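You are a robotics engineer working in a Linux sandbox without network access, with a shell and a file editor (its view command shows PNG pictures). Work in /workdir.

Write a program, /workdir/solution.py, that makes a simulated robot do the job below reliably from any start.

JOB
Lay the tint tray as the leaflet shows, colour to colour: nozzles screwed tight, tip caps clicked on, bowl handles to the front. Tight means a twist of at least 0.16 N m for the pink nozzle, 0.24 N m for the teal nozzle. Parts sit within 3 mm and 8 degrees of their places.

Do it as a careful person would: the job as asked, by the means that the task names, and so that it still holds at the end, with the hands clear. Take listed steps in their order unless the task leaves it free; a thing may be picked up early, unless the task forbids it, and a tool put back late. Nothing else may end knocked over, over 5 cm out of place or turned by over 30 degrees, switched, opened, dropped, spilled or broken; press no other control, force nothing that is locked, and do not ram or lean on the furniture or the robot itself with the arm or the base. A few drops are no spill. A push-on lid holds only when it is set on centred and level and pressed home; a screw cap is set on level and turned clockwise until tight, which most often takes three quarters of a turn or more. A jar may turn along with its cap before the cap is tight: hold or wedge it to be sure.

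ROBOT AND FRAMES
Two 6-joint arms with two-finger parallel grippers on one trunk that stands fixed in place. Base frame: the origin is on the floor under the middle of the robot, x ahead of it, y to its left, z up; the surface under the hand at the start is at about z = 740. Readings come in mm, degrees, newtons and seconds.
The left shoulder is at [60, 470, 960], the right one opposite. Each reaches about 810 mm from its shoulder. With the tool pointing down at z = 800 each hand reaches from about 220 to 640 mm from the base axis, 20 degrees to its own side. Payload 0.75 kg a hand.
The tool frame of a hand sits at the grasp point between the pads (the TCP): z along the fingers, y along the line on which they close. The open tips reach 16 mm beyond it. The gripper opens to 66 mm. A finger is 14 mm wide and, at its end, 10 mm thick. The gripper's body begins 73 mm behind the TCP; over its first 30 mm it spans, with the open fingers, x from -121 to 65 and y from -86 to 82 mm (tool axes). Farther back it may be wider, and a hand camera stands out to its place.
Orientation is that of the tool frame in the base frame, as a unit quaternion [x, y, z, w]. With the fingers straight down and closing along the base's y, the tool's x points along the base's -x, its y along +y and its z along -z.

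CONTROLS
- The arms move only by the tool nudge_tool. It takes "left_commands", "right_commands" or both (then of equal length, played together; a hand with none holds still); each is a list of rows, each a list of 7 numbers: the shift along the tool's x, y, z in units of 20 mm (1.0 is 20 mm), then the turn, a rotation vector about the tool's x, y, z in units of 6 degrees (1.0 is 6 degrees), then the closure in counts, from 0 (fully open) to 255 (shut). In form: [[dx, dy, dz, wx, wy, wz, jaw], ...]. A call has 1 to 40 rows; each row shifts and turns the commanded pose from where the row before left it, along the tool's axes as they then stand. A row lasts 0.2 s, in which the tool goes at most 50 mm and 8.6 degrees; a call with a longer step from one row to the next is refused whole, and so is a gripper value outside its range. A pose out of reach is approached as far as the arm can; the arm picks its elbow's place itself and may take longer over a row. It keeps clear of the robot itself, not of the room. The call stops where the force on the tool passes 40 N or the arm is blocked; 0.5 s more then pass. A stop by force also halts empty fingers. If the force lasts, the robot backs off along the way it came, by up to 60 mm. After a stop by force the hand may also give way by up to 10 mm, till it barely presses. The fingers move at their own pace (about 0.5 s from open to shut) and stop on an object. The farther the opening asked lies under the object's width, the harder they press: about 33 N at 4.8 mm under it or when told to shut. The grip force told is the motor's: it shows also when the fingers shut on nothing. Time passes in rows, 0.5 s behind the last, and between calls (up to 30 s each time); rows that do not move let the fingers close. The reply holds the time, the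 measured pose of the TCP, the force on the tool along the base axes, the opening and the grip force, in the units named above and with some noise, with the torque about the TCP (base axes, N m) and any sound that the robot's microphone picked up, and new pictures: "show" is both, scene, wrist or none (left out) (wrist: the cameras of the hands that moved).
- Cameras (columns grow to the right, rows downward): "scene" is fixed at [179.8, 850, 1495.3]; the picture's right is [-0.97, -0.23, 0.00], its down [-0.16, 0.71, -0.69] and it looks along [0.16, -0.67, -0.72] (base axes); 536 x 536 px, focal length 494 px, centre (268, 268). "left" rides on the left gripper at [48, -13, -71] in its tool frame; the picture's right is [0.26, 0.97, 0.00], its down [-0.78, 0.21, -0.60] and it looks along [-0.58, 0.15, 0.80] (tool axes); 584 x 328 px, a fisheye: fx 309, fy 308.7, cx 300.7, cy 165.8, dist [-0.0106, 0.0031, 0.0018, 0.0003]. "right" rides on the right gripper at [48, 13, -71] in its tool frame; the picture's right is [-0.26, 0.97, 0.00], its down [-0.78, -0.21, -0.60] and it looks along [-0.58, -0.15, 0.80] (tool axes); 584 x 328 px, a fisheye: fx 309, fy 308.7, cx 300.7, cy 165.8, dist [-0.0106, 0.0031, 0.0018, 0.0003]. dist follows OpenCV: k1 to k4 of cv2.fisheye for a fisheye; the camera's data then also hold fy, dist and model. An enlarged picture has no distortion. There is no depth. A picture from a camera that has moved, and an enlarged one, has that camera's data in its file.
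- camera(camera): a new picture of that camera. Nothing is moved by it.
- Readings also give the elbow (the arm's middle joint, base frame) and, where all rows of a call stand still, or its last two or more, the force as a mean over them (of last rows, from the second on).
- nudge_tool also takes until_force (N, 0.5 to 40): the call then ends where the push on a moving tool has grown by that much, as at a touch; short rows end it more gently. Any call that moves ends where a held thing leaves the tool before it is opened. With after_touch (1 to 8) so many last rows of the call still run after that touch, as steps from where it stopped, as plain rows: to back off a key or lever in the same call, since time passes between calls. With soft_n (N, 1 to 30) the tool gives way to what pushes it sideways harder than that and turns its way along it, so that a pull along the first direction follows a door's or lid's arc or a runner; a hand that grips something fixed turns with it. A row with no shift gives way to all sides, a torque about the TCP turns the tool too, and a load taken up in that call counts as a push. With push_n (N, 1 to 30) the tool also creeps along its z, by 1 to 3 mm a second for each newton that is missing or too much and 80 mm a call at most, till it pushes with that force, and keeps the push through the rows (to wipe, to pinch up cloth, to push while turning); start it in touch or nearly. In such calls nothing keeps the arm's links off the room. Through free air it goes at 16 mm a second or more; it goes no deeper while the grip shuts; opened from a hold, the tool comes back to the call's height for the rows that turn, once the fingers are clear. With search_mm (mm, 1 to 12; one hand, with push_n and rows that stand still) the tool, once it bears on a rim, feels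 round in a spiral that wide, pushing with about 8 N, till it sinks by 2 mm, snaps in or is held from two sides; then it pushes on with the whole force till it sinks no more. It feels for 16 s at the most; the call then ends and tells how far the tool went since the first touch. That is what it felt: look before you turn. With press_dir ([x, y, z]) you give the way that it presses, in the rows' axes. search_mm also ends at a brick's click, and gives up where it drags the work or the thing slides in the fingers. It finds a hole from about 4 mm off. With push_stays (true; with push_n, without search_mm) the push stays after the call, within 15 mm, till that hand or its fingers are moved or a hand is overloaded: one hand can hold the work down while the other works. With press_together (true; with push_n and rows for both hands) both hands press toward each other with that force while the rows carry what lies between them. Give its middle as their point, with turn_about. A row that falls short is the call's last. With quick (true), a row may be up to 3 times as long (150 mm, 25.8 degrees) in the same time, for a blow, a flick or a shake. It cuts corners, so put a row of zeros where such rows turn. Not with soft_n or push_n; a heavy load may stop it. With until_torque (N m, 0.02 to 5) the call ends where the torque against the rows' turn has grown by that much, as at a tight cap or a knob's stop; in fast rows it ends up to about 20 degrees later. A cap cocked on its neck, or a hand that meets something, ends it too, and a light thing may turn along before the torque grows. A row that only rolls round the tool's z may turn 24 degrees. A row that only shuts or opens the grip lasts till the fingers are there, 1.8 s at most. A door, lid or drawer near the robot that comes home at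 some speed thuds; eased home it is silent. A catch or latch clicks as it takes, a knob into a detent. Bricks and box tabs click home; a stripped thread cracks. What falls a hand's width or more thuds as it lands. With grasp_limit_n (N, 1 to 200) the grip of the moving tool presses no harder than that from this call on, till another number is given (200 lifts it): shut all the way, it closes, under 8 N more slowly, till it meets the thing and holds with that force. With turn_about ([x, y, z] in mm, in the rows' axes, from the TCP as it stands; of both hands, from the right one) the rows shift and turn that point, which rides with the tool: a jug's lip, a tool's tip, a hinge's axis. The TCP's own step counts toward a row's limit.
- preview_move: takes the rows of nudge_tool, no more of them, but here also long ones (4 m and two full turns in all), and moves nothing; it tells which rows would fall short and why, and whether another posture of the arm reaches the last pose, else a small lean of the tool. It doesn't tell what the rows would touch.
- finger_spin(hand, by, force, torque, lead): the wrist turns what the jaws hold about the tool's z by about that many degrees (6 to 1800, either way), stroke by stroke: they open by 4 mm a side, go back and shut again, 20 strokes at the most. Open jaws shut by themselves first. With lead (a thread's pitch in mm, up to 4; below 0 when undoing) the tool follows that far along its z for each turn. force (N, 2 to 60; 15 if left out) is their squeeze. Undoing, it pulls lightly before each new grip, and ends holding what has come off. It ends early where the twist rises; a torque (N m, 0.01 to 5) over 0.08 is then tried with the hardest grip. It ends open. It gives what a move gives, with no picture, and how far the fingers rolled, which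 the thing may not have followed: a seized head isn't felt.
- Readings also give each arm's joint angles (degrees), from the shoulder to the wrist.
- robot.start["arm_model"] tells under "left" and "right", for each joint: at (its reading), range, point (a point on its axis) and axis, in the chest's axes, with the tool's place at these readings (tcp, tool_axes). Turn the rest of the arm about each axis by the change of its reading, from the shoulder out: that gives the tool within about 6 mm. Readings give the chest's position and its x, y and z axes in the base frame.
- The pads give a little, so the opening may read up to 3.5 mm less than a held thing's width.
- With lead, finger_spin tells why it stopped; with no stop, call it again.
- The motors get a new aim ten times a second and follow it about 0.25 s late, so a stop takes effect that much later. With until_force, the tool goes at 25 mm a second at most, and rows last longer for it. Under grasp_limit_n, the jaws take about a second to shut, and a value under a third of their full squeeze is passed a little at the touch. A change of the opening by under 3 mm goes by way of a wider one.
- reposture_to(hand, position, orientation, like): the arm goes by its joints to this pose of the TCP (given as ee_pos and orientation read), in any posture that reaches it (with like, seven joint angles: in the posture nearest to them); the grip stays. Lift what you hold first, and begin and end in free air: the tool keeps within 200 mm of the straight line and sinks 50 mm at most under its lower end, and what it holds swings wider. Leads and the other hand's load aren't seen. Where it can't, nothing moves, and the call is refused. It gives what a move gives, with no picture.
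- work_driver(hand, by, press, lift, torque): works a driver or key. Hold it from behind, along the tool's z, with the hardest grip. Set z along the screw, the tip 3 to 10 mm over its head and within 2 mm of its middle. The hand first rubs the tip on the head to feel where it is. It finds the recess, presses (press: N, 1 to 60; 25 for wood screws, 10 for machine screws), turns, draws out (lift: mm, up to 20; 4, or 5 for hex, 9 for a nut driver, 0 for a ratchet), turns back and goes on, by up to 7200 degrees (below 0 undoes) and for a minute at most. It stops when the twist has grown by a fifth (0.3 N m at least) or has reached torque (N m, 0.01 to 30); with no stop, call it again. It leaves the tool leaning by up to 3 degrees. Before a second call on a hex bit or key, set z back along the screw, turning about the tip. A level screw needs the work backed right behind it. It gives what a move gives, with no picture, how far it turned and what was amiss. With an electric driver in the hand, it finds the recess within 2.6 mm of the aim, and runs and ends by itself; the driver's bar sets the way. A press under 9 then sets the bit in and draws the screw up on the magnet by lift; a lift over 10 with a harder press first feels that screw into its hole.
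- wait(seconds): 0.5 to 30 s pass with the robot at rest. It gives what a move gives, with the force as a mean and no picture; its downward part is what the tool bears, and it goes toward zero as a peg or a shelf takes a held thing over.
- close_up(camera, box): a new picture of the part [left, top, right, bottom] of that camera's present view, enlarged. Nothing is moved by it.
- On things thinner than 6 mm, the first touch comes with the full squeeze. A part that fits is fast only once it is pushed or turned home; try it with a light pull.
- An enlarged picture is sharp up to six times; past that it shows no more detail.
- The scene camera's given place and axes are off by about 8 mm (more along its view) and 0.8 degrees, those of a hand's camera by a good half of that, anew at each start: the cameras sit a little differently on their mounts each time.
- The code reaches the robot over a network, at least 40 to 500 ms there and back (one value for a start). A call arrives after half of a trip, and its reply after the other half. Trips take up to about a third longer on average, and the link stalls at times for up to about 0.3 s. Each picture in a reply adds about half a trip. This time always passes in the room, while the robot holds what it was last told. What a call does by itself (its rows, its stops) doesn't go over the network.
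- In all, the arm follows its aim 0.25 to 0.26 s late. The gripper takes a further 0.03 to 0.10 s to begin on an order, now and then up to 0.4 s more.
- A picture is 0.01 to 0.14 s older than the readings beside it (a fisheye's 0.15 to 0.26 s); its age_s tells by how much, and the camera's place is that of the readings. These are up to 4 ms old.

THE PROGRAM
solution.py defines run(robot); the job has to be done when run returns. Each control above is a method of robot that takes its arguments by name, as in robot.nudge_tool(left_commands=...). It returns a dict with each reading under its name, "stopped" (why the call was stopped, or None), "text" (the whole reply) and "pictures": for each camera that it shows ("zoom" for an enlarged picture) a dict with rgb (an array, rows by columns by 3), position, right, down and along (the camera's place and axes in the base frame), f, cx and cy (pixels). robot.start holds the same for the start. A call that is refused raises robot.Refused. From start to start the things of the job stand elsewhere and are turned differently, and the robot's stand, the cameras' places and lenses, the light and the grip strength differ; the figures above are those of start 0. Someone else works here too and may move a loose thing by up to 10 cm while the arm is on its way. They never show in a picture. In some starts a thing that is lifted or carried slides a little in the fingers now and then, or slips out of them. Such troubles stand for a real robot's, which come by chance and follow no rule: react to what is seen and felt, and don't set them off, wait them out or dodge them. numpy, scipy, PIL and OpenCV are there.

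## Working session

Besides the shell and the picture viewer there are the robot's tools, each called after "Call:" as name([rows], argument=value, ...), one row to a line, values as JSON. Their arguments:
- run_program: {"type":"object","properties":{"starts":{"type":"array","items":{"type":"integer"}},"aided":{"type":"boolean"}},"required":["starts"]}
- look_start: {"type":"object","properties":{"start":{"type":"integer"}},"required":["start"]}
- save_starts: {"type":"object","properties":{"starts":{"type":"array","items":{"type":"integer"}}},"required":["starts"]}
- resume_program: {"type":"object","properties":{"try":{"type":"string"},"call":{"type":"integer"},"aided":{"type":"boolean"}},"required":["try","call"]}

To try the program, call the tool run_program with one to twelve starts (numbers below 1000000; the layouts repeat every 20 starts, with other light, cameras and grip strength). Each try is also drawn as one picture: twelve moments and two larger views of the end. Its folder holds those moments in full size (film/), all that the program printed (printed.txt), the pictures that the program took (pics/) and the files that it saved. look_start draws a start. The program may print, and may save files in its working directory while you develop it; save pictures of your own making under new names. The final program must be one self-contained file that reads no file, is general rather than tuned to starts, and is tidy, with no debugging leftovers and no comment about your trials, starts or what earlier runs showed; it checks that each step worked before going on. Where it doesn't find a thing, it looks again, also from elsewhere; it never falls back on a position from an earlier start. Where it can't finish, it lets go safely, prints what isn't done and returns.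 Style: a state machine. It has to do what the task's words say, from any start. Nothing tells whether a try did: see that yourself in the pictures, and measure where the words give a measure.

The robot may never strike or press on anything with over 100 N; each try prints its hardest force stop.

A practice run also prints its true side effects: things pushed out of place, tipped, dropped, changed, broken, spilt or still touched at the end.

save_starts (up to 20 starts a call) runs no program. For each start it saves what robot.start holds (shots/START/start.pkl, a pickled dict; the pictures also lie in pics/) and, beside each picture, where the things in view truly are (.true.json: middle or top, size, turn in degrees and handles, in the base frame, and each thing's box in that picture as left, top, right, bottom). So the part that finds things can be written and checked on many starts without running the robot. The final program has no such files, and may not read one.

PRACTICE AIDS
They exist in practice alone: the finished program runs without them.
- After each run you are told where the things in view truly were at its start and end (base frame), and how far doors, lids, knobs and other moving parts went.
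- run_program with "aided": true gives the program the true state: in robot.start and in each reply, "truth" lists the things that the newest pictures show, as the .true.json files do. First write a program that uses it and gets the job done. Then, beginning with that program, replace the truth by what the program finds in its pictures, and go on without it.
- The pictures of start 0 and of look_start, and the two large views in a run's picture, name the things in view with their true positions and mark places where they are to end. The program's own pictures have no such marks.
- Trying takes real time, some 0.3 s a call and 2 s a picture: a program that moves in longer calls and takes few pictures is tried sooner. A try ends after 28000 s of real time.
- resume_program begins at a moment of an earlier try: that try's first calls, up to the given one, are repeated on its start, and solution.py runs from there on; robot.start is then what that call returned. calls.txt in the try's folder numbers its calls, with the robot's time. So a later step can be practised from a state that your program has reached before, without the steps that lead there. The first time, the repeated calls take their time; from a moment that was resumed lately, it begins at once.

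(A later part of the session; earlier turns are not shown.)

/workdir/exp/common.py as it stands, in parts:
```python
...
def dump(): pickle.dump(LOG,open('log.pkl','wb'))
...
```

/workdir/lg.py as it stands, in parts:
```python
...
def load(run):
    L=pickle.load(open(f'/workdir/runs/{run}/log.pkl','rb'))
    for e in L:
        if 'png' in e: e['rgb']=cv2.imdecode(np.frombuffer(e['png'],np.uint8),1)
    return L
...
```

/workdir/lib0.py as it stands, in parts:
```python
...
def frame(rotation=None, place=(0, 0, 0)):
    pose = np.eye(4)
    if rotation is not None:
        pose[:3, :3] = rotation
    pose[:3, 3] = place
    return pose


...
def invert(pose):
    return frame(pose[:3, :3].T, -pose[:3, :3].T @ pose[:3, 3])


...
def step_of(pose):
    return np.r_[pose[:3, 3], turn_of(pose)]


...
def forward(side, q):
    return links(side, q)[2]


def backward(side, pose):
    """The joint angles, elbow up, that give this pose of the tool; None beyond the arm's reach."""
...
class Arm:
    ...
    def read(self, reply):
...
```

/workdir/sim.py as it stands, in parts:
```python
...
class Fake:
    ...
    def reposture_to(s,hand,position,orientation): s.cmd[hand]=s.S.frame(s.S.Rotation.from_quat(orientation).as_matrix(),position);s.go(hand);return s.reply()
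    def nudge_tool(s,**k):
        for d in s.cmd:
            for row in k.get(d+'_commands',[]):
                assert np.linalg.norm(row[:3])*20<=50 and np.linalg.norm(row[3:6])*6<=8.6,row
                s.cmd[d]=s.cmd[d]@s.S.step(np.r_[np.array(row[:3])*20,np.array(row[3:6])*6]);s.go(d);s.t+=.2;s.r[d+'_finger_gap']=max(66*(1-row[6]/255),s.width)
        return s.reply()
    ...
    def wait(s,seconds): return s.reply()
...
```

View /tmp/o.png

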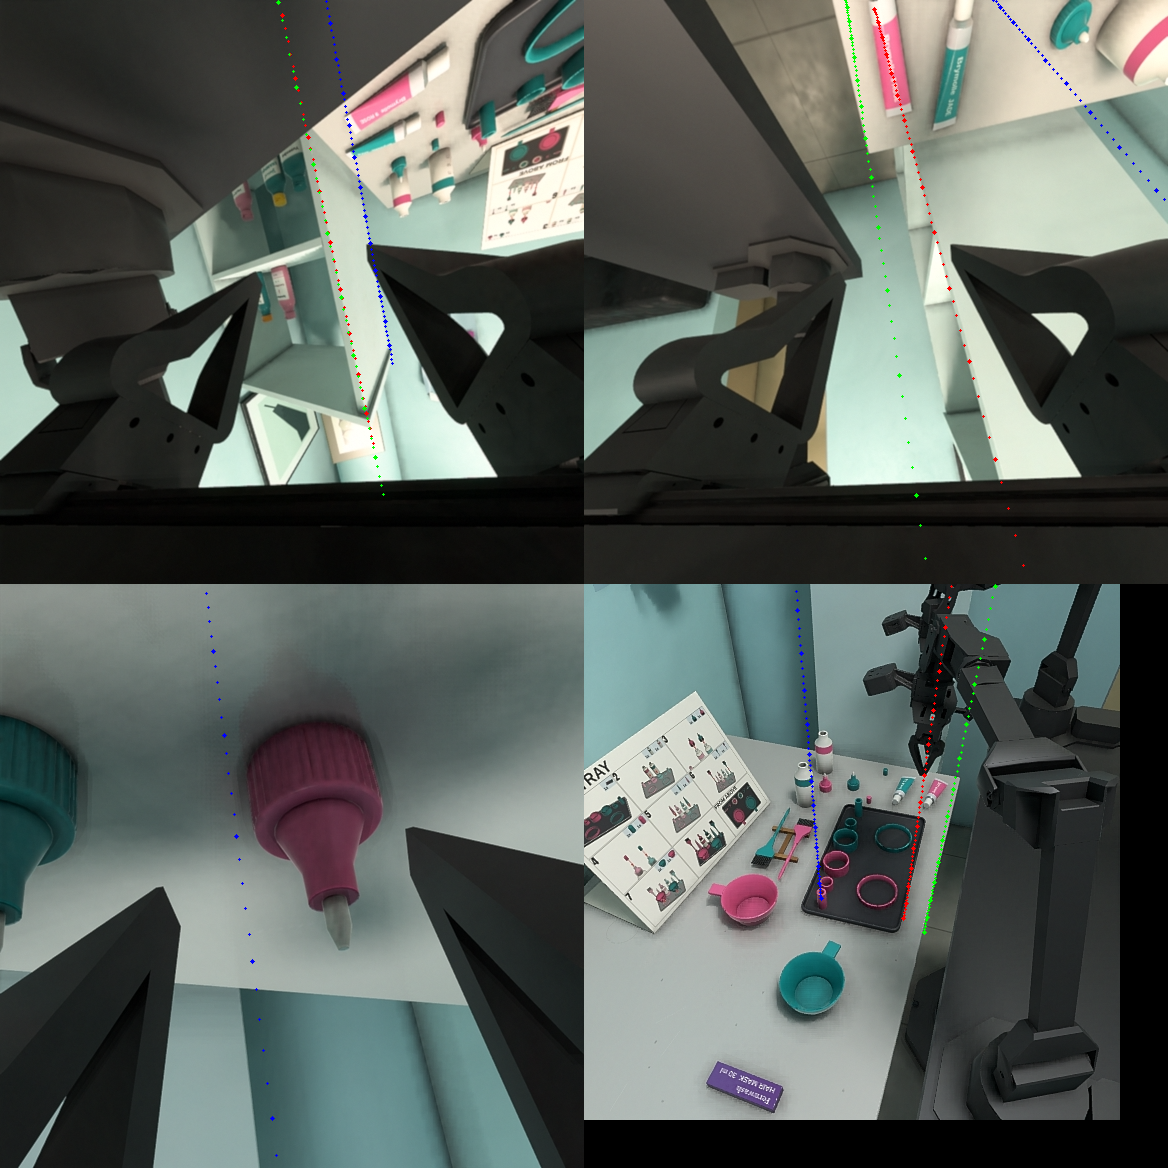

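```bash
cd /workdir && cat > /tmp/a.py <<'EOF'
import sys;sys.path.insert(0,'/workdir')
from lg import *
import lib0 as S
np.set_printoptions(precision=1,suppress=True,linewidth=190,floatmode='fixed',sign='+')
L=load('011_start2')
for e in L:
    if e['tag']=='call' and 49<e['n']<92 and 'right_elbow' in e['reply']:
        r=e['reply'];T=S.frame(S.Rotation.from_quat(r['right_orientation']).as_matrix(),r['right_ee_pos'])
        print(e['n'],np.array(r['right_ee_pos']),S.backward('right',T),np.array(r['right_contact_force']),np.array(r['right_ft_torque'])*10,r['right_finger_gap'])
    if e['tag']=='view' and 49<e['n']<92: print(e['n'],e['state']['arms']['right']['lag'].ravel()*10,e['truth'].get('pink banded bottle'))
EOF
python /tmp/a.py
```

```text
50 [+410.8  +96.7 +876.9] [+67.7 +52.6 +52.9 +45.5 +50.4 -72.0] [-1.4 +0.1 +0.3] [-1.8 -0.9 -1.4] 41.4
51 [ -1.3  +5.7  +0.3  -2.9  -0.1  -0.8  +2.9 +18.0  +6.3  +1.4  +3.3  +1.2] {'name': 'pink banded bottle', 'centre': [413.0, 94.0, 852.0], 'size': [44.0, 44.0, 114.0], 'yaw': -162.0, 'tilt': 0, 'foot_top_z': [795.0, 909.0], 'call': 51}
52 [+410.1  +96.8 +872.0] [+68.0 +52.9 +53.7 +47.6 +49.8 -74.2] [+1.0 +3.5 +4.3] [-2.0 +1.1 -2.2] 41.4
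53 [+409.9  +98.5 +866.0] [+68.4 +53.6 +54.2 +50.3 +49.1 -77.0] [-1.2 -1.0 +4.5] [-2.0 +1.0 -2.7] 41.4
54 [+410.7  +97.6 +864.4] [+68.4 +53.9 +54.2 +50.7 +49.3 -77.4] [+2.1 +3.4 +3.4] [+1.5 +1.4 +1.3] 41.4
55 [ -1.1  +5.1  +2.0  -3.1  -0.1  -0.8  +2.9 +18.0  +7.6  +1.4  +2.6  +1.3] {'name': 'pink banded bottle', 'centre': [414.0, 94.0, 839.0], 'size': [44.0, 44.0, 114.0], 'yaw': -163.0, 'tilt': 3, 'foot_top_z': [781.0, 897.0], 'call': 55}
56 [+409.0  +97.4 +856.5] [+68.6 +54.5 +54.3 +51.2 +49.2 -78.1] [ -3.9 -13.3  +3.4] [+0.6 +0.9 +0.1] 41.4
57 [+409.4  +98.1 +857.5] [+68.6 +54.4 +54.6 +51.6 +48.7 -78.8] [ +4.0 +14.1  -1.6] [-2.2 +0.1 -2.3] 41.4
58 [+409.0  +97.8 +856.0] [+68.6 +54.5 +54.5 +51.2 +48.9 -78.3] [ -5.4 -13.8  -1.0] [+2.1 -0.8 +2.4] 41.4
59 [+409.7  +98.4 +858.1] [+68.5 +54.5 +54.4 +51.5 +48.8 -78.6] [ +3.5 +10.0  -0.1] [-1.9 +1.0 -2.7] 41.4
60 [+409.2  +97.5 +856.3] [+68.6 +54.4 +54.7 +51.7 +48.8 -78.9] [+4.1 +7.8 -0.5] [-1.6 +0.9 -1.5] 41.4
61 [+409.1  +97.4 +856.3] [+68.6 +54.5 +54.6 +51.5 +48.9 -78.7] [-1.5 -2.8 -1.2] [+0.7 -0.2 +0.4] 41.4
62 [+410.2  +98.9 +860.3] [+68.6 +54.5 +53.9 +51.3 +49.2 -78.2] [ +4.3 +11.1  -0.5] [-2.0 +0.5 -2.2] 41.4
63 [+409.8  +97.1 +857.2] [+68.5 +54.5 +54.5 +51.5 +49.1 -78.5] [-0.4 +3.2 -0.2] [-1.4 +0.1 -1.9] 41.4
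64 [+409.0  +98.1 +858.6] [+68.6 +54.4 +54.3 +51.2 +49.1 -78.5] [ -5.2 -13.9  -1.3] [+1.0 -1.1 +1.5] 41.4
65 [+410.2  +98.4 +861.2] [+68.5 +54.4 +53.8 +51.0 +49.5 -77.9] [ -6.2 -15.3  -0.7] [+2.0 -0.8 +2.3] 41.4
66 [+411.0  +99.6 +860.2] [+68.5 +54.6 +53.7 +51.5 +49.0 -78.7] [-0.6 -1.1 +4.8] [-2.0 +1.0 -2.3] 41.4
67 [+411.0  +99.3 +858.5] [+68.5 +54.8 +53.8 +51.4 +49.0 -78.8] [+1.6 +3.5 +4.1] [-1.0 +0.5 -1.2] 41.4
68 [+410.5  +98.4 +857.4] [+68.5 +54.7 +54.1 +51.4 +48.9 -78.7] [+1.9 +3.5 +2.8] [+0.4 -0.5 +0.3] 41.4
69 [+410.2 +100.1 +855.1] [+68.5 +54.9 +54.3 +51.8 +48.2 -79.4] [+1.6 +3.6 +3.6] [-2.2 +0.9 -2.7] 41.4
70 [+410.0  +98.4 +851.1] [+68.5 +55.1 +54.4 +51.7 +48.3 -79.0] [ -7.3 -21.3  +2.8] [+2.2 -0.9 +2.4] 41.4
71 [+409.7  +98.6 +850.4] [+68.6 +55.2 +54.4 +52.1 +48.4 -79.5] [ -6.0 -12.5  +7.3] [-3.2 +2.7 -1.3] 41.4
72 [+410.8  +99.3 +851.0] [+68.5 +55.3 +54.2 +52.3 +48.2 -79.5] [-2.8 +0.9 +8.3] [-5.4 +2.6 -3.3] 41.4
73 [+408.5  +98.1 +842.1] [+68.6 +55.9 +54.5 +52.0 +48.1 -79.8] [ -8.0 -20.2  +3.8] [-0.4 -1.1 +0.4] 41.4
74 [+409.6  +98.4 +842.0] [+68.6 +56.1 +54.4 +52.6 +48.0 -80.4] [ -8.8 -18.2  +3.3] [-1.8 -0.1 -1.3] 41.4
75 [+409.5  +98.7 +839.3] [+68.6 +56.3 +54.3 +52.6 +47.8 -80.4] [-5.0 -7.3 +5.1] [-3.2 +2.3 -3.0] 41.4
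76 [+409.7  +98.6 +838.1] [+68.5 +56.4 +54.5 +52.7 +47.6 -80.7] [ -5.3 -12.1  +5.8] [-2.8 +2.3 -1.8] 41.4
77 [+409.7  +98.4 +836.2] [+68.6 +56.7 +54.3 +52.9 +47.7 -81.0] [ -4.0 -10.8  +4.2] [-0.8 +1.5 -0.1] 41.4
78 [+410.1  +98.3 +833.6] [+68.6 +57.0 +54.2 +53.2 +47.7 -81.4] [ -6.6 -14.7  +4.1] [-2.2 +0.4 -2.5] 41.4
79 [+410.1  +98.4 +833.1] [+68.5 +57.0 +54.3 +53.3 +47.5 -81.4] [ -5.9 -15.9  +4.4] [-2.1 +0.5 -2.6] 41.4
80 [+409.3  +98.5 +831.0] [+68.7 +57.3 +54.2 +53.3 +47.7 -81.4] [ -6.7 -18.6  +3.4] [-0.4 +0.9 -1.5] 41.4
81 [ -1.1  +8.2  +5.4  -3.2  -0.1  +0.0  +2.9 +18.3 +10.9  +1.1  +2.1  +2.7] {'name': 'pink banded bottle', 'centre': [412.0, 95.0, 806.0], 'size': [44.0, 44.0, 114.0], 'yaw': -163.0, 'tilt': 2, 'foot_top_z': [748.0, 864.0], 'call': 81}
82 [+409.3  +99.1 +831.1] [+68.6 +57.3 +54.1 +53.3 +47.5 -81.3] [ -7.0 -17.6  +0.9] [+1.0 +0.1 +2.2] 41.4
83 [+410.5 +100.0 +834.9] [+68.7 +57.3 +53.5 +53.3 +48.0 -81.4] [ -5.4 -16.3  +1.3] [+2.0 +0.0 +2.8] 60.4
84 [+399.6  +97.4 +831.0] [+69.6 +57.0 +54.4 +52.6 +49.6 -82.0] [+4.3 +9.5 -8.1] [+2.1 -0.4 +2.2] 60.4
85 [+400.7  +99.2 +843.0] [+69.7 +56.1 +54.2 +52.9 +49.9 -81.5] [ +7.1 +16.9  -7.1] [+0.7 +0.4 +0.5] 60.4
86 [+401.5  +98.8 +847.7] [+69.6 +55.5 +54.6 +53.1 +49.9 -81.7] [ +9.2 +26.1  -7.3] [-2.2 +0.9 -2.7] 60.4
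87 [+390.5  +96.2 +855.2] [+70.6 +53.5 +56.8 +52.8 +50.8 -82.4] [ +6.3 +16.9  -6.7] [+1.6 -0.3 +2.8] 60.4
88 [+389.3  +95.3 +854.9] [+70.6 +52.9 +58.1 +53.4 +49.9 -83.1] [ +7.8 +25.5  -6.7] [-2.0 +0.9 -2.5] 60.4
89 [+379.6  +92.5 +866.5] [+71.5 +50.7 +60.2 +53.6 +51.0 -83.6] [ +8.0 +23.2  -7.4] [+1.8 -0.8 +2.4] 60.4
90 [+379.7  +90.5 +864.4] [+71.4 +50.4 +61.1 +53.7 +50.5 -84.0] [ +6.5 +24.4  -6.3] [-2.4 +0.5 -2.9] 60.4
91 [ -1.5  +8.2  -1.3  -3.2  -0.8  +0.2  +2.9 +30.9 +10.9  +0.8  +2.7  +2.6] {'name': 'pink banded bottle', 'centre': [413.0, 95.0, 804.0], 'size': [44.0, 44.0, 114.0], 'yaw': -163.0, 'tilt': 0, 'foot_top_z': [747.0, 861.0], 'call': 91}
```

```bash
cd /workdir && cat > exp/e7.py <<'EOF'
import pickle
np.set_printoptions(precision=2,suppress=True,linewidth=170)
def run(robot):
    LOG=[];rng=np.random.default_rng(0);side='left'
    def rd(r): return backward(side,frame(Rotation.from_quat(r[side+'_orientation']).as_matrix(),r[side+'_ee_pos']))
    S={}
    def keep(r,tag,aim):
        j=r[side+'_joint angles'];LOG.append(dict(tag=tag,aim=aim,q=rd(r),J=np.array([-j[0],j[1],j[3],j[4],j[5],j[6]]),P=np.array(r[side+'_ee_pos']),t=r['time_s'],T=r[side+'_ft_torque']))
    def rep(a,tag):
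        S['cmd']=g=forward(side,a);keep(robot.reposture_to(hand=side,position=g[:3,3].tolist(),orientation=Rotation.from_matrix(g[:3,:3]).as_quat().tolist()),tag,a)
    def send(aims,tag):
        rows=[]
        for a in aims:
            g=forward(side,a);w=step_of(invert(S['cmd'])@g).round(7);rows.append(np.r_[w[:3]/20,w[3:]/6].tolist()+[0]);S['cmd']=g
        keep(robot.nudge_tool(left_commands=rows),tag,aims[-1])
    q0=np.array([-50.,50,52,30,52,-40]);rep(q0,'go');e=np.eye(6)
    send([q0+e[1]*.8],'go');send([q0],'go')
    for i in range(10): send([q0],'A zero')
    for i in range(5): send([q0]*10,'A zero10')
    for i in range(6): keep(robot.wait(seconds=2),'B wait',q0)
    for i in range(10): send([q0+e[1]*.003*(-1)**i],'C tiny')
    for i in range(12): send([q0+e[1]*.5*(-1)**i],'D sh')
    for i in range(12): rep(q0+e[1]*.5*(-1)**i,'F rep')
    d=np.array([.12,.3,.25,.15,.15,.15]);c=q0.copy()
    for i in range(14): c=c+d;rep(c,'G repstair')
    for i in range(14): c=c+d;send([c],'H stair')
    for i in range(10): c=c+d;send([c-d*(5-k)/6 for k in range(6)],'I slowstair')
    pickle.dump(LOG,open('log.pkl','wb'))
EOF
cat src/a_geom.py exp/e7.py > solution.py; cat > /tmp/a.py <<'EOF'
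import pickle,numpy as np,sys,glob
sys.path.insert(0,'/workdir')
from lib0 import *
np.set_printoptions(precision=1,suppress=True,linewidth=190,floatmode='fixed',sign='+')
L=pickle.load(open(sorted(glob.glob('/workdir/runs/*/log.pkl'))[-1],'rb'))
for a,e in zip(L,L[1:]): print('%-11s %.1f'%(e['tag'],e['t']-a['t']),'lag',e['J']-e['aim'],'dJ',e['J']-a['J'],'dP',e['P']-a['P'])
EOF
```

```text
(no output)
```

Call:
run_program(starts=[3])

```text
start 3: the program ran to its end; ended at 112 s after 96 calls; force stops 1, the hardest at 40 N; side effects: lay tray is still touched; picture: runs/012_start3/film.png
truly, at the start (base frame, mm): tint tray middle [378.0, 47.0, 766.0], turned -88.0 degrees; pink colour bowl middle [576.0, 238.0, 766.0], turned 3.0 degrees; pink banded bottle middle [581.0, -242.0, 797.0], turned -70.0 degrees; pink tint tube middle [283.0, -224.0, 750.0], turned -10.0 degrees; pink colour brush middle [546.0, 63.0, 753.0], turned -177.0 degrees; teal colour bowl middle [383.0, 354.0, 766.0], turned -99.0 degrees; teal banded bottle middle [582.0, -103.0, 797.0], turned -85.0 degrees; teal tint tube middle [363.0, -214.0, 750.0], turned -4.0 degrees; teal colour brush middle [601.0, 35.0, 753.0], turned -177.0 degrees; pink nozzle middle [553.0, -168.0, 765.0], turned -67.0 degrees; pink tip cap middle [433.0, -150.0, 749.0], turned 141.0 degrees; teal nozzle middle [487.0, -195.0, 765.0], turned -63.0 degrees; teal tip cap middle [422.0, -272.0, 749.0], turned -75.0 degrees; brush rest middle [574.0, 49.0, 745.0], turned -88.0 degrees
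truly, at the end (base frame, mm): tint tray middle [378.0, 47.0, 766.0], turned -88.0 degrees; pink colour bowl middle [576.0, 238.0, 766.0], turned 3.0 degrees; pink banded bottle middle [581.0, -242.0, 797.0], turned -70.0 degrees; pink tint tube middle [283.0, -224.0, 750.0], turned -10.0 degrees; pink colour brush middle [546.0, 63.0, 753.0], turned -177.0 degrees; teal colour bowl middle [383.0, 354.0, 766.0], turned -99.0 degrees; teal banded bottle middle [582.0, -103.0, 797.0], turned -85.0 degrees; teal tint tube middle [363.0, -214.0, 750.0], turned -4.0 degrees; teal colour brush middle [601.0, 35.0, 753.0], turned -177.0 degrees; pink nozzle middle [553.0, -168.0, 765.0], turned -67.0 degrees; pink tip cap middle [433.0, -150.0, 749.0], turned 141.0 degrees; teal nozzle middle [487.0, -195.0, 765.0], turned -63.0 degrees; teal tip cap middle [422.0, -272.0, 749.0], turned -75.0 degrees; brush rest middle [574.0, 49.0, 745.0], turned -88.0 degrees; tint tray leaflet middle [786.0, 122.0, 873.0], turned -97.0 degrees
```

```bash
cd /workdir && python /tmp/a.py | sed 's/[+-]0\.0/  . /g'
```

```text
go          1.0 lag [-0.1 +0.5 +0.6 -0.3 +0.1   . ] dJ [  .  +0.7   .    .  -0.5 -0.5] dP [+0.7 -0.1 -6.8]
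go          0.9 lag [-0.1 +1.4 +0.3 -0.2 +0.1 +0.2] dJ [  .  +0.1 -0.3 +0.1   .  +0.2] dP [+0.4 -0.5 -0.4]
A zero      0.9 lag [-0.1 +1.4 +0.3 -0.2 +0.1 +0.2] dJ [  .    .    .    .    .    . ] dP [+0.1 +0.1   . ]
A zero      0.8 lag [-0.1 +1.4 +0.3 -0.2 +0.1 +0.2] dJ [  .    .    .    .    .    . ] dP [+0.1 -0.3 -0.1]
A zero      0.8 lag [-0.1 +1.4 +0.3 -0.2 +0.1 +0.2] dJ [  .    .    .    .    .    . ] dP [+0.1   .    . ]
A zero      0.9 lag [-0.1 +1.4 +0.3 -0.2 +0.1 +0.2] dJ [  .    .    .    .    .    . ] dP [  .    .    . ]
A zero      0.8 lag [-0.1 +1.4 +0.3 -0.2 +0.1 +0.2] dJ [  .    .    .    .    .    . ] dP [+0.1   .  +0.1]
A zero      0.8 lag [-0.1 +1.4 +0.3 -0.2 +0.1 +0.2] dJ [  .    .    .    .    .    . ] dP [+0.1 +0.1   . ]
A zero      0.8 lag [-0.1 +1.4 +0.3 -0.2 +0.1 +0.2] dJ [  .    .    .    .    .    . ] dP [  .    .    . ]
A zero      0.9 lag [-0.1 +1.4 +0.3 -0.2 +0.1 +0.2] dJ [  .    .    .    .    .    . ] dP [+0.1   .  +0.1]
A zero      0.8 lag [-0.1 +1.4 +0.3 -0.2 +0.1 +0.2] dJ [  .    .    .    .    .    . ] dP [  .    .    . ]
A zero      0.8 lag [-0.1 +1.4 +0.3 -0.2 +0.1 +0.2] dJ [  .    .    .    .    .    . ] dP [+0.1   .    . ]
A zero10    2.7 lag [  .  +1.4 +0.3 -0.2 +0.1 +0.2] dJ [+0.1   .    .    .    .    . ] dP [+0.1 +0.2 +0.2]
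A zero10    2.6 lag [  .  +1.4 +0.3 -0.2 +0.1 +0.2] dJ [  .    .    .    .    .    . ] dP [+0.2   .    . ]
A zero10    2.7 lag [  .  +1.4 +0.3 -0.2 +0.1 +0.2] dJ [  .    .    .    .    .    . ] dP [  .  +0.1   . ]
A zero10    2.6 lag [  .  +1.4 +0.3 -0.2 +0.1 +0.2] dJ [  .    .    .    .    .    . ] dP [+0.1   .  +0.1]
A zero10    2.6 lag [  .  +1.4 +0.2 -0.2 +0.1 +0.2] dJ [  .    .  -0.1   .    .    . ] dP [+0.1   .    . ]
B wait      2.6 lag [  .  +1.4 +0.2 -0.2 +0.1 +0.2] dJ [  .    .    .    .    .    . ] dP [  .  +0.1   . ]
B wait      2.7 lag [  .  +1.4 +0.2 -0.2 +0.1 +0.2] dJ [  .    .    .    .    .    . ] dP [+0.1   .    . ]
B wait      2.6 lag [  .  +1.4 +0.2 -0.2 +0.1 +0.2] dJ [  .    .    .    .    .    . ] dP [  .    .    . ]
B wait      2.6 lag [  .  +1.4 +0.2 -0.2 +0.1 +0.2] dJ [  .    .    .    .    .    . ] dP [  .    .    . ]
B wait      2.6 lag [  .  +1.4 +0.2 -0.2 +0.1 +0.2] dJ [  .    .    .    .    .    . ] dP [+0.2   .  +0.1]
B wait      2.7 lag [  .  +1.4 +0.2 -0.1 +0.1 +0.2] dJ [  .    .    .  +0.1   .    . ] dP [  .    .    . ]
C tiny      0.8 lag [  .  +1.4 +0.2 -0.1 +0.1 +0.2] dJ [  .    .    .    .    .    . ] dP [  .    .    . ]
C tiny      0.8 lag [  .  +1.4 +0.2 -0.1 +0.1 +0.2] dJ [  .    .    .    .    .    . ] dP [  .    .    . ]
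C tiny      0.9 lag [  .  +1.4 +0.2 -0.1 +0.1 +0.2] dJ [  .    .    .    .    .    . ] dP [  .    .    . ]
C tiny      0.8 lag [  .  +1.4 +0.2 -0.1 +0.1 +0.2] dJ [  .    .    .    .    .    . ] dP [  .    .    . ]
C tiny      0.8 lag [  .  +1.4 +0.2 -0.1 +0.1 +0.2] dJ [  .    .    .    .    .    . ] dP [  .    .    . ]
C tiny      0.8 lag [  .  +1.4 +0.2 -0.1 +0.1 +0.2] dJ [  .    .    .    .    .    . ] dP [  .    .    . ]
C tiny      0.8 lag [  .  +1.4 +0.2 -0.1 +0.1 +0.2] dJ [  .    .    .    .    .    . ] dP [  .    .    . ]
C tiny      0.9 lag [  .  +1.4 +0.2 -0.1 +0.1 +0.2] dJ [  .    .    .    .    .    . ] dP [  .  +0.1 +0.1]
C tiny      0.8 lag [  .  +1.4 +0.2 -0.1 +0.1 +0.2] dJ [  .    .    .    .    .    . ] dP [  .  -0.1   . ]
C tiny      0.8 lag [  .  +1.4 +0.2 -0.2 +0.1 +0.2] dJ [  .    .    .  -0.1   .    . ] dP [  .    .  +0.1]
D sh        0.9 lag [  .  +0.9 +0.5 -0.1 -0.2   . ] dJ [  .    .  +0.3 +0.1 -0.3 -0.2] dP [-0.2 +0.2 -1.7]
D sh        0.8 lag [  .  +1.9 +0.6 -0.4 -0.2 +0.2] dJ [  .    .  +0.1 -0.3   .  +0.2] dP [+0.5 +0.6 -0.7]
D sh        0.8 lag [  .  +0.9 +0.5 -0.4 -0.2 +0.2] dJ [  .    .  -0.1   .    .    . ] dP [-0.1 -0.2 +0.1]
D sh        1.0 lag [  .  +1.9 +0.3 -0.3 +0.2 +0.4] dJ [  .    .  -0.2 +0.1 +0.4 +0.2] dP [-0.4   .  +1.4]
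D sh        0.8 lag [  .  +0.9 +0.7 -0.3 -0.4 +0.2] dJ [  .    .  +0.4   .  -0.6 -0.2] dP [+0.2 +0.1 -2.1]
D sh        0.8 lag [  .  +1.9 +0.4 -0.2 +0.4 +0.1] dJ [  .    .  -0.3 +0.1 +0.8 -0.1] dP [-1.3 +0.3 +1.9]
D sh        0.9 lag [  .  +0.9 +0.6 -0.2 -0.2   . ] dJ [  .    .  +0.2   .  -0.6 -0.1] dP [+0.7 -0.3 -0.7]
D sh        0.8 lag [  .  +1.9 +0.5 -0.3 -0.1   . ] dJ [  .    .  -0.1 -0.1 +0.1   . ] dP [+0.3 +0.2   . ]
D sh        0.9 lag [  .  +0.9 +0.6 -0.2 -0.3 -0.1] dJ [  .    .  +0.1 +0.1 -0.2 -0.1] dP [-0.1 -0.4   . ]
D sh        0.8 lag [  .  +1.9 +0.5 -0.2 +0.1   . ] dJ [  .    .  -0.1   .  +0.4 +0.1] dP [-0.5 +0.1 +0.5]
D sh        0.8 lag [  .  +0.9 +0.4 -0.2 +0.2 -0.1] dJ [  .    .  -0.1   .  +0.1 -0.1] dP [-0.2 -0.2 +0.2]
D sh        0.8 lag [  .  +1.9 +0.2 -0.1 +0.3 -0.2] dJ [  .    .  -0.2 +0.1 +0.1 -0.1] dP [+0.4 -0.5 +1.4]
F rep       0.9 lag [  .  +0.9 +0.3 -0.1   .    . ] dJ [  .    .  +0.1   .  -0.3 +0.2] dP [+0.4 -0.3 -0.2]
F rep       0.8 lag [  .  +1.9 +0.2 -0.3 +0.2 +0.1] dJ [  .    .  -0.1 -0.2 +0.2 +0.1] dP [-0.2 +0.6 -0.3]
F rep       0.9 lag [  .  +0.9 +0.3 -0.1   .  -0.2] dJ [  .    .  +0.1 +0.2 -0.2 -0.3] dP [+0.1 -0.4 -0.1]
F rep       0.8 lag [  .  +1.9 +0.3   .  +0.3 -0.2] dJ [  .    .    .  +0.1 +0.3   . ] dP [-0.9 +0.4 -0.3]
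F rep       0.9 lag [  .  +0.9 +0.3 +0.1 +0.2 -0.3] dJ [  .    .    .  +0.1 -0.1 -0.1] dP [  .  -0.4 +0.3]
F rep       0.8 lag [  .  +1.9 +0.4 -0.3 -0.1   . ] dJ [  .    .  +0.1 -0.4 -0.3 +0.3] dP [+1.4 +0.7 -1.0]
F rep       0.9 lag [  .  +0.9 +0.6 -0.3 -0.3 +0.1] dJ [  .    .  +0.2   .  -0.2 +0.1] dP [-0.1 +0.3 -1.0]
F rep       0.8 lag [  .  +1.9 +0.6 -0.3 +0.2 +0.3] dJ [  .    .    .    .  +0.5 +0.2] dP [-1.0 +0.5   . ]
F rep       0.9 lag [  .  +0.9 +0.5 -0.3 +0.1 +0.3] dJ [  .    .  -0.1   .  -0.1   . ] dP [+0.3 -0.3 +0.3]
F rep       0.8 lag [  .  +1.9 +0.5 -0.3   .  +0.2] dJ [  .    .    .    .  -0.1 -0.1] dP [+0.5 -0.1 +0.2]
F rep       0.9 lag [  .  +0.9 +0.5 -0.3 -0.1 +0.2] dJ [  .    .    .    .  -0.1   . ] dP [-0.1 -0.2 +0.1]
F rep       0.9 lag [  .  +1.9 +0.3 -0.2 +0.3 +0.3] dJ [  .    .  -0.2 +0.1 +0.4 +0.1] dP [-0.5 -0.1 +0.9]
G repstair  0.8 lag [-0.1 +1.1 +0.2   .  +0.2 -0.2] dJ [  .    .  +0.2 +0.3 +0.1 -0.4] dP [-1.5 +0.2 -0.8]
G repstair  0.9 lag [-0.1 +0.8 +0.2 -0.1 +0.1 -0.4] dJ [+0.1   .  +0.2 +0.1   .    . ] dP [+0.5 +1.0 -1.3]
G repstair  0.8 lag [-0.3 +0.5 +0.4 -0.2   .  -0.3] dJ [  .    .  +0.4   .    .  +0.2] dP [-0.9 +1.3 -2.8]
G repstair  0.8 lag [-0.2 +0.4 +0.2   .  -0.2 -0.5] dJ [+0.2 +0.2 +0.1 +0.4   .    . ] dP [+0.9 +1.4 -2.2]
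G repstair  0.9 lag [-0.1 +0.4   .  -0.1 -0.1 -0.1] dJ [+0.2 +0.3 +0.1   .  +0.2 +0.5] dP [+0.2 +1.7 -4.0]
G repstair  0.9 lag [-0.2 +0.5 +0.2 -0.1   .    . ] dJ [  .  +0.4 +0.4 +0.2 +0.3 +0.3] dP [-2.0 +2.6 -7.3]
G repstair  0.8 lag [-0.1 +0.4 +0.1 -0.2 +0.1 +0.1] dJ [+0.2 +0.2 +0.2   .  +0.2 +0.2] dP [-0.7 +2.0 -4.1]
G repstair  0.8 lag [-0.2 +0.4 +0.2 -0.2   .    . ] dJ [+0.1 +0.3 +0.3 +0.2 +0.1 +0.1] dP [-0.5 +2.3 -5.2]
G repstair  0.9 lag [-0.2 +0.5   .  -0.3 +0.1   . ] dJ [+0.1 +0.4   .    .  +0.2 +0.1] dP [-0.1 +1.6 -4.4]
G repstair  0.8 lag [-0.1 +0.5   .  -0.3 +0.1 -0.1] dJ [+0.2 +0.3 +0.3 +0.2 +0.2 +0.1] dP [-0.6 +2.6 -4.7]
G repstair  0.9 lag [-0.2 +0.4 +0.1 -0.3   .  -0.1] dJ [  .  +0.2 +0.4 +0.1   .  +0.1] dP [-1.1 +1.8 -4.5]
G repstair  0.8 lag [-0.1 +0.6 -0.1 -0.5 +0.3 +0.1] dJ [+0.2 +0.5   .    .  +0.5 +0.4] dP [-1.3 +2.7 -6.4]
G repstair  0.8 lag [-0.1 +0.5   .  -0.1 +0.3   . ] dJ [+0.2 +0.2 +0.3 +0.5 +0.1   . ] dP [-0.3 +1.5 -2.6]
G repstair  0.9 lag [-0.2 +0.4 +0.1 -0.4   .  -0.1] dJ [  .  +0.2 +0.4 -0.1 -0.1 +0.1] dP [-1.1 +1.9 -5.2]
H stair     0.8 lag [-0.1 +0.5   .  -0.4 +0.2   . ] dJ [+0.2 +0.4 +0.2 +0.1 +0.3 +0.2] dP [+0.2 +3.4 -5.2]
H stair     0.8 lag [-0.1 +0.5   .  -0.2 +0.1 -0.1] dJ [+0.1 +0.3 +0.2 +0.4 +0.1 +0.1] dP [-1.5 +1.3 -4.1]
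H stair     0.9 lag [-0.2 +0.2 -0.2 -0.2   .  -0.2] dJ [  .    .    .  +0.1   .    . ] dP [-0.1 +0.2 -0.1]
H stair     0.8 lag [-0.3   .  -0.5 -0.2 -0.2 -0.5] dJ [+0.1 +0.1   .  +0.2   .  -0.1] dP [+0.2   .  -0.1]
H stair     0.8 lag [-0.3 -0.4 -0.4 +0.5 -0.6 -0.9] dJ [+0.1 -0.1 +0.4 +0.8 -0.3 -0.3] dP [+0.3 +0.2   . ]
H stair     0.9 lag [-0.3 -0.8 -0.4 +0.4 -0.8 -1.4] dJ [+0.1 -0.1 +0.2 +0.1   .  -0.3] dP [-0.3 -0.1 -0.4]
H stair     0.8 lag [-0.4 -1.1 -0.5 +0.6 -0.9 -1.7] dJ [  .    .  +0.1 +0.3   .  -0.2] dP [  .  +0.3   . ]
H stair     0.9 lag [-0.4 -1.4 -0.9 +0.4 -1.0 -1.9] dJ [+0.1   .  -0.1   .  +0.1   . ] dP [-0.2 +0.2   . ]
H stair     0.8 lag [-0.5 -1.6 -1.1 +0.6 -1.0 -2.0] dJ [+0.1 +0.1   .  +0.3 +0.1   . ] dP [-0.1 +0.4 +0.3]
H stair     0.8 lag [-0.5 -1.9 -1.3 +0.8 -1.1 -2.2] dJ [+0.1   .  +0.1 +0.4 +0.1   . ] dP [+0.1   .  +0.1]
H stair     1.0 lag [-0.6 -2.2 -1.5 +1.0 -1.3 -2.4] dJ [  .    .  +0.1 +0.3 -0.1 -0.1] dP [+0.2 +0.2 -0.2]
H stair     0.8 lag [-0.6 -2.5 -1.7 +1.1 -1.5 -2.8] dJ [+0.1   .    .  +0.3   .  -0.2] dP [  .  +0.1 +0.1]
H stair     0.8 lag [-0.6 -2.8 -1.9 +1.3 -1.5 -2.9] dJ [+0.1   .  +0.1 +0.3 +0.1   . ] dP [  .  +0.1 +0.1]
H stair     1.2 lag [-0.7 -3.2 -2.1 +1.4 -1.7 -3.2] dJ [+0.1 -0.1   .  +0.3   .  -0.1] dP [+0.8 +0.3 +1.3]
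I slowstair 1.9 lag [-0.7 -3.5 -2.4 +1.6 -1.7 -3.3] dJ [+0.1   .    .  +0.3 +0.1   . ] dP [+0.3 -0.2 +1.1]
I slowstair 1.8 lag [-0.8 -3.8 -2.7 +1.3 -1.8 -3.6] dJ [  .    .  -0.1 -0.1 +0.1 -0.1] dP [-0.3 +0.1 -0.1]
I slowstair 1.8 lag [-0.9 -4.0 -3.0 +1.2 -1.8 -3.5] dJ [  .  +0.1 -0.1   .  +0.1 +0.2] dP [  .    .    . ]
I slowstair 1.8 lag [-0.8 -4.0 -3.9 +1.4 -1.2 -3.6] dJ [+0.2 +0.3 -0.6 +0.4 +0.8 +0.1] dP [+0.3   .    . ]
I slowstair 1.9 lag [-0.9 -4.3 -4.0 +1.9 -1.5 -3.7] dJ [+0.1   .  +0.2 +0.6 -0.2   . ] dP [+0.4 +0.1 -0.3]
I slowstair 1.8 lag [-1.0 -4.6 -4.2 +1.7 -1.7 -3.9] dJ [  .    .    .    .    .    . ] dP [-0.2   .    . ]
I slowstair 1.9 lag [-1.1 -4.9 -4.5 +1.6 -1.7 -3.9] dJ [  .    .  -0.1   .  +0.1 +0.1] dP [  .    .    . ]
I slowstair 1.8 lag [-1.1 -5.1 -4.8 +1.8 -1.9 -4.0] dJ [+0.1 +0.1   .  +0.4   .  +0.1] dP [+0.3   .  +0.1]
I slowstair 1.8 lag [-1.1 -5.3 -5.1 +1.9 -1.8 -4.2] dJ [+0.1 +0.1 -0.1 +0.2 +0.2 -0.1] dP [-0.1 +0.1   . ]
I slowstair 1.8 lag [-1.2 -5.6 -5.4 +2.1 -1.9 -4.4] dJ [+0.1   .    .  +0.4 +0.1   . ] dP [+0.3   .  -0.1]
```

```bash
cd /workdir && python - <<'EOF'
s=open('exp/e7.py').read()
a=s.index("    q0=np.array");b=s.index("    pickle.dump")
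s=s[:a]+'''    q0=np.array([-50.,36,52,30,62,-40]);assert forward(side,q0+6)[2,3]>850;rep(q0,'go');e=np.eye(6)
    send([q0+e[1]*.8],'go');send([q0-e[1]*.5],'go');c=q0-e[1]*.5
    def ramp(to,n,tag):
        nonlocal c
        send([c+(to-c)*(k+1)/n for k in range(n)],tag);c=to
    for i in range(10): ramp(q0+e[1]*.5*(-1)**i,12,'D slow12')
    for i in range(10): ramp(q0+e[1]*.5*(-1)**i,4,'D slow4')
    for i in range(10): ramp(c+e[1]*.1,1,'D small')
    d=np.array([.12,.3,.25,.15,.15,.15])
    ramp(c+3*d,5,'go')
    for i in range(12): ramp(c+d,8,'I slow8')
    ramp(c-9*d,8,'go')
    for i in range(16): ramp(c-d/4,1,'J small')
'''+s[b:]
open('exp/e7.py','w').write(s)
EOF
cat src/a_geom.py exp/e7.py > solution.py; python -c "
from lib0 import *
print(forward('left',np.array([-50.,36,52,30,62,-40])+6)[:3,3],forward('left',np.array([-50.,36,52,30,62,-40]))[:3,3])"
```

```text
[407.43898477 -16.81430182 930.49110932] [ 393.148845    -64.18755031 1028.83569359]
```

Call:
run_program(starts=[3])

```text
start 3: the program ran to its end; ended at 102 s after 63 calls; force stops 0; side effects: none; picture: runs/013_start3/film.png
truly, at the start (base frame, mm): tint tray middle [378.0, 47.0, 766.0], turned -88.0 degrees; pink colour bowl middle [576.0, 238.0, 766.0], turned 3.0 degrees; pink banded bottle middle [581.0, -242.0, 797.0], turned -70.0 degrees; pink tint tube middle [283.0, -224.0, 750.0], turned -10.0 degrees; pink colour brush middle [546.0, 63.0, 753.0], turned -177.0 degrees; teal colour bowl middle [383.0, 354.0, 766.0], turned -99.0 degrees; teal banded bottle middle [582.0, -103.0, 797.0], turned -85.0 degrees; teal tint tube middle [363.0, -214.0, 750.0], turned -4.0 degrees; teal colour brush middle [601.0, 35.0, 753.0], turned -177.0 degrees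; pink nozzle middle [553.0, -168.0, 765.0], turned -67.0 degrees; pink tip cap middle [433.0, -150.0, 749.0], turned 141.0 degrees; teal nozzle middle [487.0, -195.0, 765.0], turned -63.0 degrees; teal tip cap middle [422.0, -272.0, 749.0], turned -75.0 degrees; brush rest middle [574.0, 49.0, 745.0], turned -88.0 degrees
truly, at the end (base frame, mm): tint tray middle [378.0, 47.0, 766.0], turned -88.0 degrees; pink colour bowl middle [576.0, 238.0, 766.0], turned 3.0 degrees; pink banded bottle middle [581.0, -242.0, 797.0], turned -70.0 degrees; pink tint tube middle [283.0, -224.0, 750.0], turned -10.0 degrees; pink colour brush middle [546.0, 63.0, 753.0], turned -177.0 degrees; teal colour bowl middle [383.0, 354.0, 766.0], turned -99.0 degrees; teal banded bottle middle [582.0, -103.0, 797.0], turned -85.0 degrees; teal tint tube middle [363.0, -214.0, 750.0], turned -4.0 degrees; teal colour brush middle [601.0, 35.0, 753.0], turned -177.0 degrees; pink nozzle middle [553.0, -168.0, 765.0], turned -67.0 degrees; pink tip cap middle [433.0, -150.0, 749.0], turned 141.0 degrees; teal nozzle middle [487.0, -195.0, 765.0], turned -63.0 degrees; teal tip cap middle [422.0, -272.0, 749.0], turned -75.0 degrees; brush rest middle [574.0, 49.0, 745.0], turned -88.0 degrees
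```

```bash
cd /workdir && python /tmp/a.py | sed 's/[+-]0\.0/  . /g'
```

```text
go          0.8 lag [-0.1 +0.5 +0.5   .  +0.3 -0.1] dJ [  .  +0.9 -0.2 +0.4 -0.3 -0.4] dP [+1.2 -1.6 -7.5]
go          1.1 lag [  .  +1.8 -0.1 -0.6 +0.5 +0.6] dJ [+0.1   .  -0.6 -0.6 +0.2 +0.7] dP [+2.2   .  +2.5]
D slow12    3.0 lag [-0.1 +0.8   .  -0.5 +0.4 +0.6] dJ [-0.1   .  +0.1 +0.1 -0.1   . ] dP [-0.4 -0.3   . ]
D slow12    3.0 lag [  .  +1.8 +0.1 -0.3 +0.3 +0.4] dJ [+0.1   .  +0.1 +0.2 -0.1 -0.2] dP [-0.3   .  -0.4]
D slow12    3.1 lag [  .  +0.8 +0.4 -0.4 +0.1 +0.1] dJ [  .    .  +0.3 -0.1 -0.2 -0.3] dP [+0.4 +0.1 -1.4]
D slow12    3.0 lag [  .  +1.8 +0.3 -0.4   .  +0.2] dJ [  .    .  -0.1   .  -0.1 +0.1] dP [+0.2 -0.2 +0.3]
D slow12    3.0 lag [  .  +0.8 +0.1 -0.5 +0.4 +0.2] dJ [  .    .  -0.2 -0.1 +0.4   . ] dP [-0.3 +0.3 +1.3]
D slow12    3.1 lag [  .  +1.8 +0.2 -0.3 +0.5 +0.1] dJ [  .    .  +0.1 +0.2 +0.1 -0.1] dP [-0.6 +0.2 -0.5]
D slow12    3.0 lag [  .  +0.8 +0.6 -0.3 +0.2 +0.1] dJ [  .    .  +0.4   .  -0.3   . ] dP [-0.3 +0.3 -2.5]
D slow12    3.0 lag [  .  +1.8 +0.1 -0.2 +0.6   . ] dJ [  .    .  -0.5 +0.1 +0.4 -0.1] dP [+0.2 -0.5 +3.1]
D slow12    3.1 lag [  .  +0.8 +0.3 -0.4 +0.3 -0.1] dJ [  .    .  +0.2 -0.2 -0.3 -0.1] dP [+0.4 +0.2 -1.6]
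D slow12    3.0 lag [  .  +1.8 +0.2 -0.2 +0.3 -0.1] dJ [  .    .  -0.1 +0.2   .    . ] dP [+0.2 -0.3 +1.3]
D slow4     1.5 lag [  .  +0.8 +0.4 -0.1 +0.1 -0.4] dJ [  .    .  +0.2 +0.1 -0.2 -0.3] dP [-0.4   .  -1.2]
D slow4     1.5 lag [  .  +1.8 +0.2 -0.4 +0.2 +0.2] dJ [  .    .  -0.2 -0.3 +0.1 +0.6] dP [+0.9 +0.2 +0.8]
D slow4     1.4 lag [  .  +0.8 +1.1 -0.2 -0.5 -0.1] dJ [  .    .  +0.9 +0.2 -0.7 -0.3] dP [-0.3 +0.2 -4.6]
D slow4     1.5 lag [  .  +1.8 +0.6 -0.3 -0.1 +0.1] dJ [  .    .  -0.5 -0.1 +0.4 +0.2] dP [+0.3 -0.3 +2.4]
D slow4     1.4 lag [  .  +0.8 +0.7 -0.2 -0.4   . ] dJ [  .    .  +0.1 +0.1 -0.3 -0.1] dP [+0.2 -0.4 -0.2]
D slow4     1.4 lag [-0.1 +1.8 +0.7 -0.4   .  +0.3] dJ [-0.1   .    .  -0.2 +0.4 +0.3] dP [-0.7 +0.9 -0.3]
D slow4     1.5 lag [-0.1 +0.8 +0.5 -0.3 +0.1 +0.2] dJ [  .    .  -0.2 +0.1 +0.1 -0.1] dP [-0.6 -0.6 +1.8]
D slow4     1.6 lag [-0.1 +1.8 +0.3 -0.3 +0.1 +0.3] dJ [  .    .  -0.2   .    .  +0.1] dP [+0.3 -0.5 +1.2]
D slow4     1.4 lag [-0.1 +0.8 +1.0 -0.5 -0.2 +0.2] dJ [  .    .  +0.7 -0.2 -0.3 -0.1] dP [-0.3 +1.3 -4.5]
D slow4     1.5 lag [-0.1 +1.8 +0.9 -0.2   .  +0.3] dJ [  .    .  -0.1 +0.3 +0.2 +0.1] dP [-0.8 -0.5 +0.7]
D small     0.8 lag [-0.1 +1.7 +0.9 -0.2 -0.1 +0.3] dJ [  .    .    .    .  -0.1   . ] dP [+0.3 -0.1 +0.1]
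D small     0.8 lag [-0.1 +1.5 +0.9 -0.2 -0.2 +0.3] dJ [  .  -0.1   .    .  -0.1   . ] dP [+0.1 -0.2 +0.1]
D small     0.9 lag [-0.1 +1.4 +1.0 -0.2 -0.3 +0.2] dJ [  .    .  +0.1   .  -0.1 -0.1] dP [  .  -0.1 +0.1]
D small     0.8 lag [-0.1 +1.3 +1.0 -0.2 -0.3 +0.2] dJ [  .    .    .    .    .    . ] dP [  .    .  +0.2]
D small     0.8 lag [-0.1 +1.2 +1.0 -0.2 -0.4 +0.2] dJ [  .    .    .    .  -0.1   . ] dP [+0.3 -0.2 +0.6]
D small     0.8 lag [-0.1 +1.1 +0.4 -0.2 +0.3 +0.2] dJ [  .    .  -0.6   .  +0.7   . ] dP [-0.9 -0.1 +3.0]
D small     0.9 lag [-0.1 +1.0 +0.3 -0.2 +0.3 +0.2] dJ [  .    .  -0.1   .    .    . ] dP [  .  -0.1 +0.1]
D small     0.8 lag [-0.1 +0.9 +0.3 -0.2 +0.3   . ] dJ [  .    .    .    .    .  -0.2] dP [  .    .    . ]
D small     0.8 lag [-0.1 +0.8 +0.3 -0.2 +0.2 -0.1] dJ [  .    .    .    .  -0.1 -0.1] dP [+0.3 -0.4 +0.2]
D small     0.8 lag [-0.1 +0.7 +0.3 -0.2   .  -0.1] dJ [  .    .    .    .  -0.2   . ] dP [+0.6   .  +0.1]
go          1.7 lag [-0.5 +0.2 +0.5 -0.4 -0.5   . ] dJ [  .  +0.4 +1.0 +0.2   .  +0.6] dP [ -1.6  +1.8 -10.3]
I slow8     2.2 lag [-0.3 +0.3 +0.6 -0.2 -0.1 -0.2] dJ [+0.3 +0.4 +0.3 +0.4 +0.5 -0.1] dP [-0.1 +1.6 -6.7]
I slow8     2.3 lag [-0.4 +0.2 +0.5 -0.4 -0.2   . ] dJ [  .  +0.2 +0.2 -0.1   .  +0.3] dP [+0.1 +0.9 -3.6]
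I slow8     2.2 lag [-0.3 +0.3 +0.8 -0.3   .  -0.1] dJ [+0.2 +0.4 +0.5 +0.3 +0.4 +0.1] dP [-0.8 +2.2 -7.5]
I slow8     2.4 lag [-0.4 +0.3 +1.0 -0.4 -0.4 +0.1] dJ [  .  +0.3 +0.5   .  -0.3 +0.3] dP [+0.1 +0.5 -6.0]
I slow8     2.3 lag [-0.5 +0.3 +0.9 -0.4 -0.3 +0.2] dJ [+0.1 +0.3 +0.1 +0.2 +0.3 +0.3] dP [-0.8 +1.1 -4.5]
I slow8     2.2 lag [-0.5 +0.2 +1.1 -0.3 -0.3 +0.1] dJ [+0.1 +0.2 +0.5 +0.2 +0.1   . ] dP [  .  +2.0 -5.4]
I slow8     2.2 lag [-0.5 +0.2 +1.2 -0.4 -0.5   . ] dJ [+0.1 +0.3 +0.3 +0.1   .  +0.1] dP [-0.3 +1.0 -4.6]
I slow8     2.3 lag [-0.5 +0.2 +1.4 -0.3 -0.5 -0.2] dJ [+0.1 +0.3 +0.4 +0.2 +0.1 -0.1] dP [-0.2 +1.3 -5.5]
I slow8     2.4 lag [-0.4 +0.3 +1.5 -0.2 -0.5 -0.2] dJ [+0.2 +0.4 +0.4 +0.3 +0.2 +0.2] dP [-0.9 +1.6 -7.0]
I slow8     2.2 lag [-0.6 +0.3 +1.1 -0.2 -0.2 -0.3] dJ [  .  +0.3 -0.1 +0.1 +0.4   . ] dP [-0.4 +1.2 -2.7]
I slow8     2.2 lag [-0.5   .  +1.6 -0.4 -0.6 +0.1] dJ [+0.2   .  +0.7   .  -0.2 +0.6] dP [+0.2 +1.9 -4.1]
I slow8     2.3 lag [-0.6 -0.2 +1.8 -0.5 -0.8   . ] dJ [  .  +0.1 +0.4   .    .    . ] dP [-0.9 +1.1 -3.1]
go          2.2 lag [-0.2 +2.4 +1.8 -0.3 -0.4   . ] dJ [-0.7 -0.1 -2.2 -1.1 -1.0 -1.3] dP [ +3.3  -9.6 +13.8]
J small     0.8 lag [-0.3 +2.4 +1.9 -0.3 -0.6   . ] dJ [-0.1 -0.1   .    .  -0.2   . ] dP [+0.3 -0.6 +1.7]
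J small     0.9 lag [-0.4 +2.3 +1.9 -0.2 -0.5 -0.1] dJ [-0.1 -0.2   .    .    .  -0.2] dP [-1.0 -0.6 +1.7]
J small     0.8 lag [-0.3 +2.3 +1.8 -0.2 -0.5 -0.1] dJ [  .    .  -0.2   .    .    . ] dP [+0.5 -0.3 +1.4]
J small     0.8 lag [-0.3 +2.1 +2.0 -0.1 -0.7   . ] dJ [  .  -0.3 +0.1   .  -0.3   . ] dP [+0.8 -0.8 +3.6]
J small     0.8 lag [-0.4 +2.1 +2.0 -0.2 -0.8   . ] dJ [-0.1 -0.1   .  -0.1 -0.1   . ] dP [-0.5 -0.3 +0.5]
J small     0.8 lag [-0.3 +2.2 +2.0 -0.3 -0.6   . ] dJ [  .    .  -0.1 -0.1 +0.2   . ] dP [-0.3 +0.4 +0.9]
J small     0.9 lag [-0.3 +2.1 +1.5 -0.4 -0.1 +0.1] dJ [  .  -0.1 -0.5 -0.2 +0.4   . ] dP [+0.3 -0.2 +2.5]
J small     0.8 lag [-0.4 +2.2 +1.3 -0.5   .  +0.1] dJ [-0.1   .  -0.3 -0.1 +0.1   . ] dP [-0.3 -0.9 +1.9]
J small     0.9 lag [-0.3 +2.3 +1.5 -0.1 -0.4 -0.1] dJ [  .    .  +0.1 +0.4 -0.4 -0.2] dP [+0.3 -1.2 +1.1]
J small     0.8 lag [-0.3 +2.2 +1.7 -0.3 -0.6   . ] dJ [  .  -0.2 +0.2 -0.3 -0.3   . ] dP [+0.4 +0.4 +0.3]
J small     0.8 lag [-0.3 +2.2 +1.8 -0.4 -0.6   . ] dJ [  .    .    .  -0.1   .    . ] dP [-0.1   .  +0.2]
J small     1.0 lag [-0.4 +2.2 +1.6 -0.4 -0.3 +0.1] dJ [-0.1 -0.1 -0.2 -0.1 +0.2   . ] dP [  .  -0.4 +1.3]
J small     0.9 lag [-0.3 +2.2 +1.7 -0.4 -0.3   . ] dJ [  .  -0.1   .    .    .  -0.1] dP [-0.2 -0.1 +1.0]
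J small     0.9 lag [-0.3 +2.2 +1.6 -0.4 -0.8   . ] dJ [  .  -0.1 -0.2   .  -0.5   . ] dP [+1.6 -1.3 +3.4]
J small     0.8 lag [-0.3 +2.2 +1.6 -0.3 -0.7 +0.1] dJ [  .    .    .    .    .    . ] dP [-0.2 -0.1 +0.2]
J small     0.8 lag [-0.2 +2.3 +1.7 -0.4 -0.5 +0.1] dJ [  .    .    .  -0.1 +0.2   . ] dP [-0.4 +0.8   . ]
```

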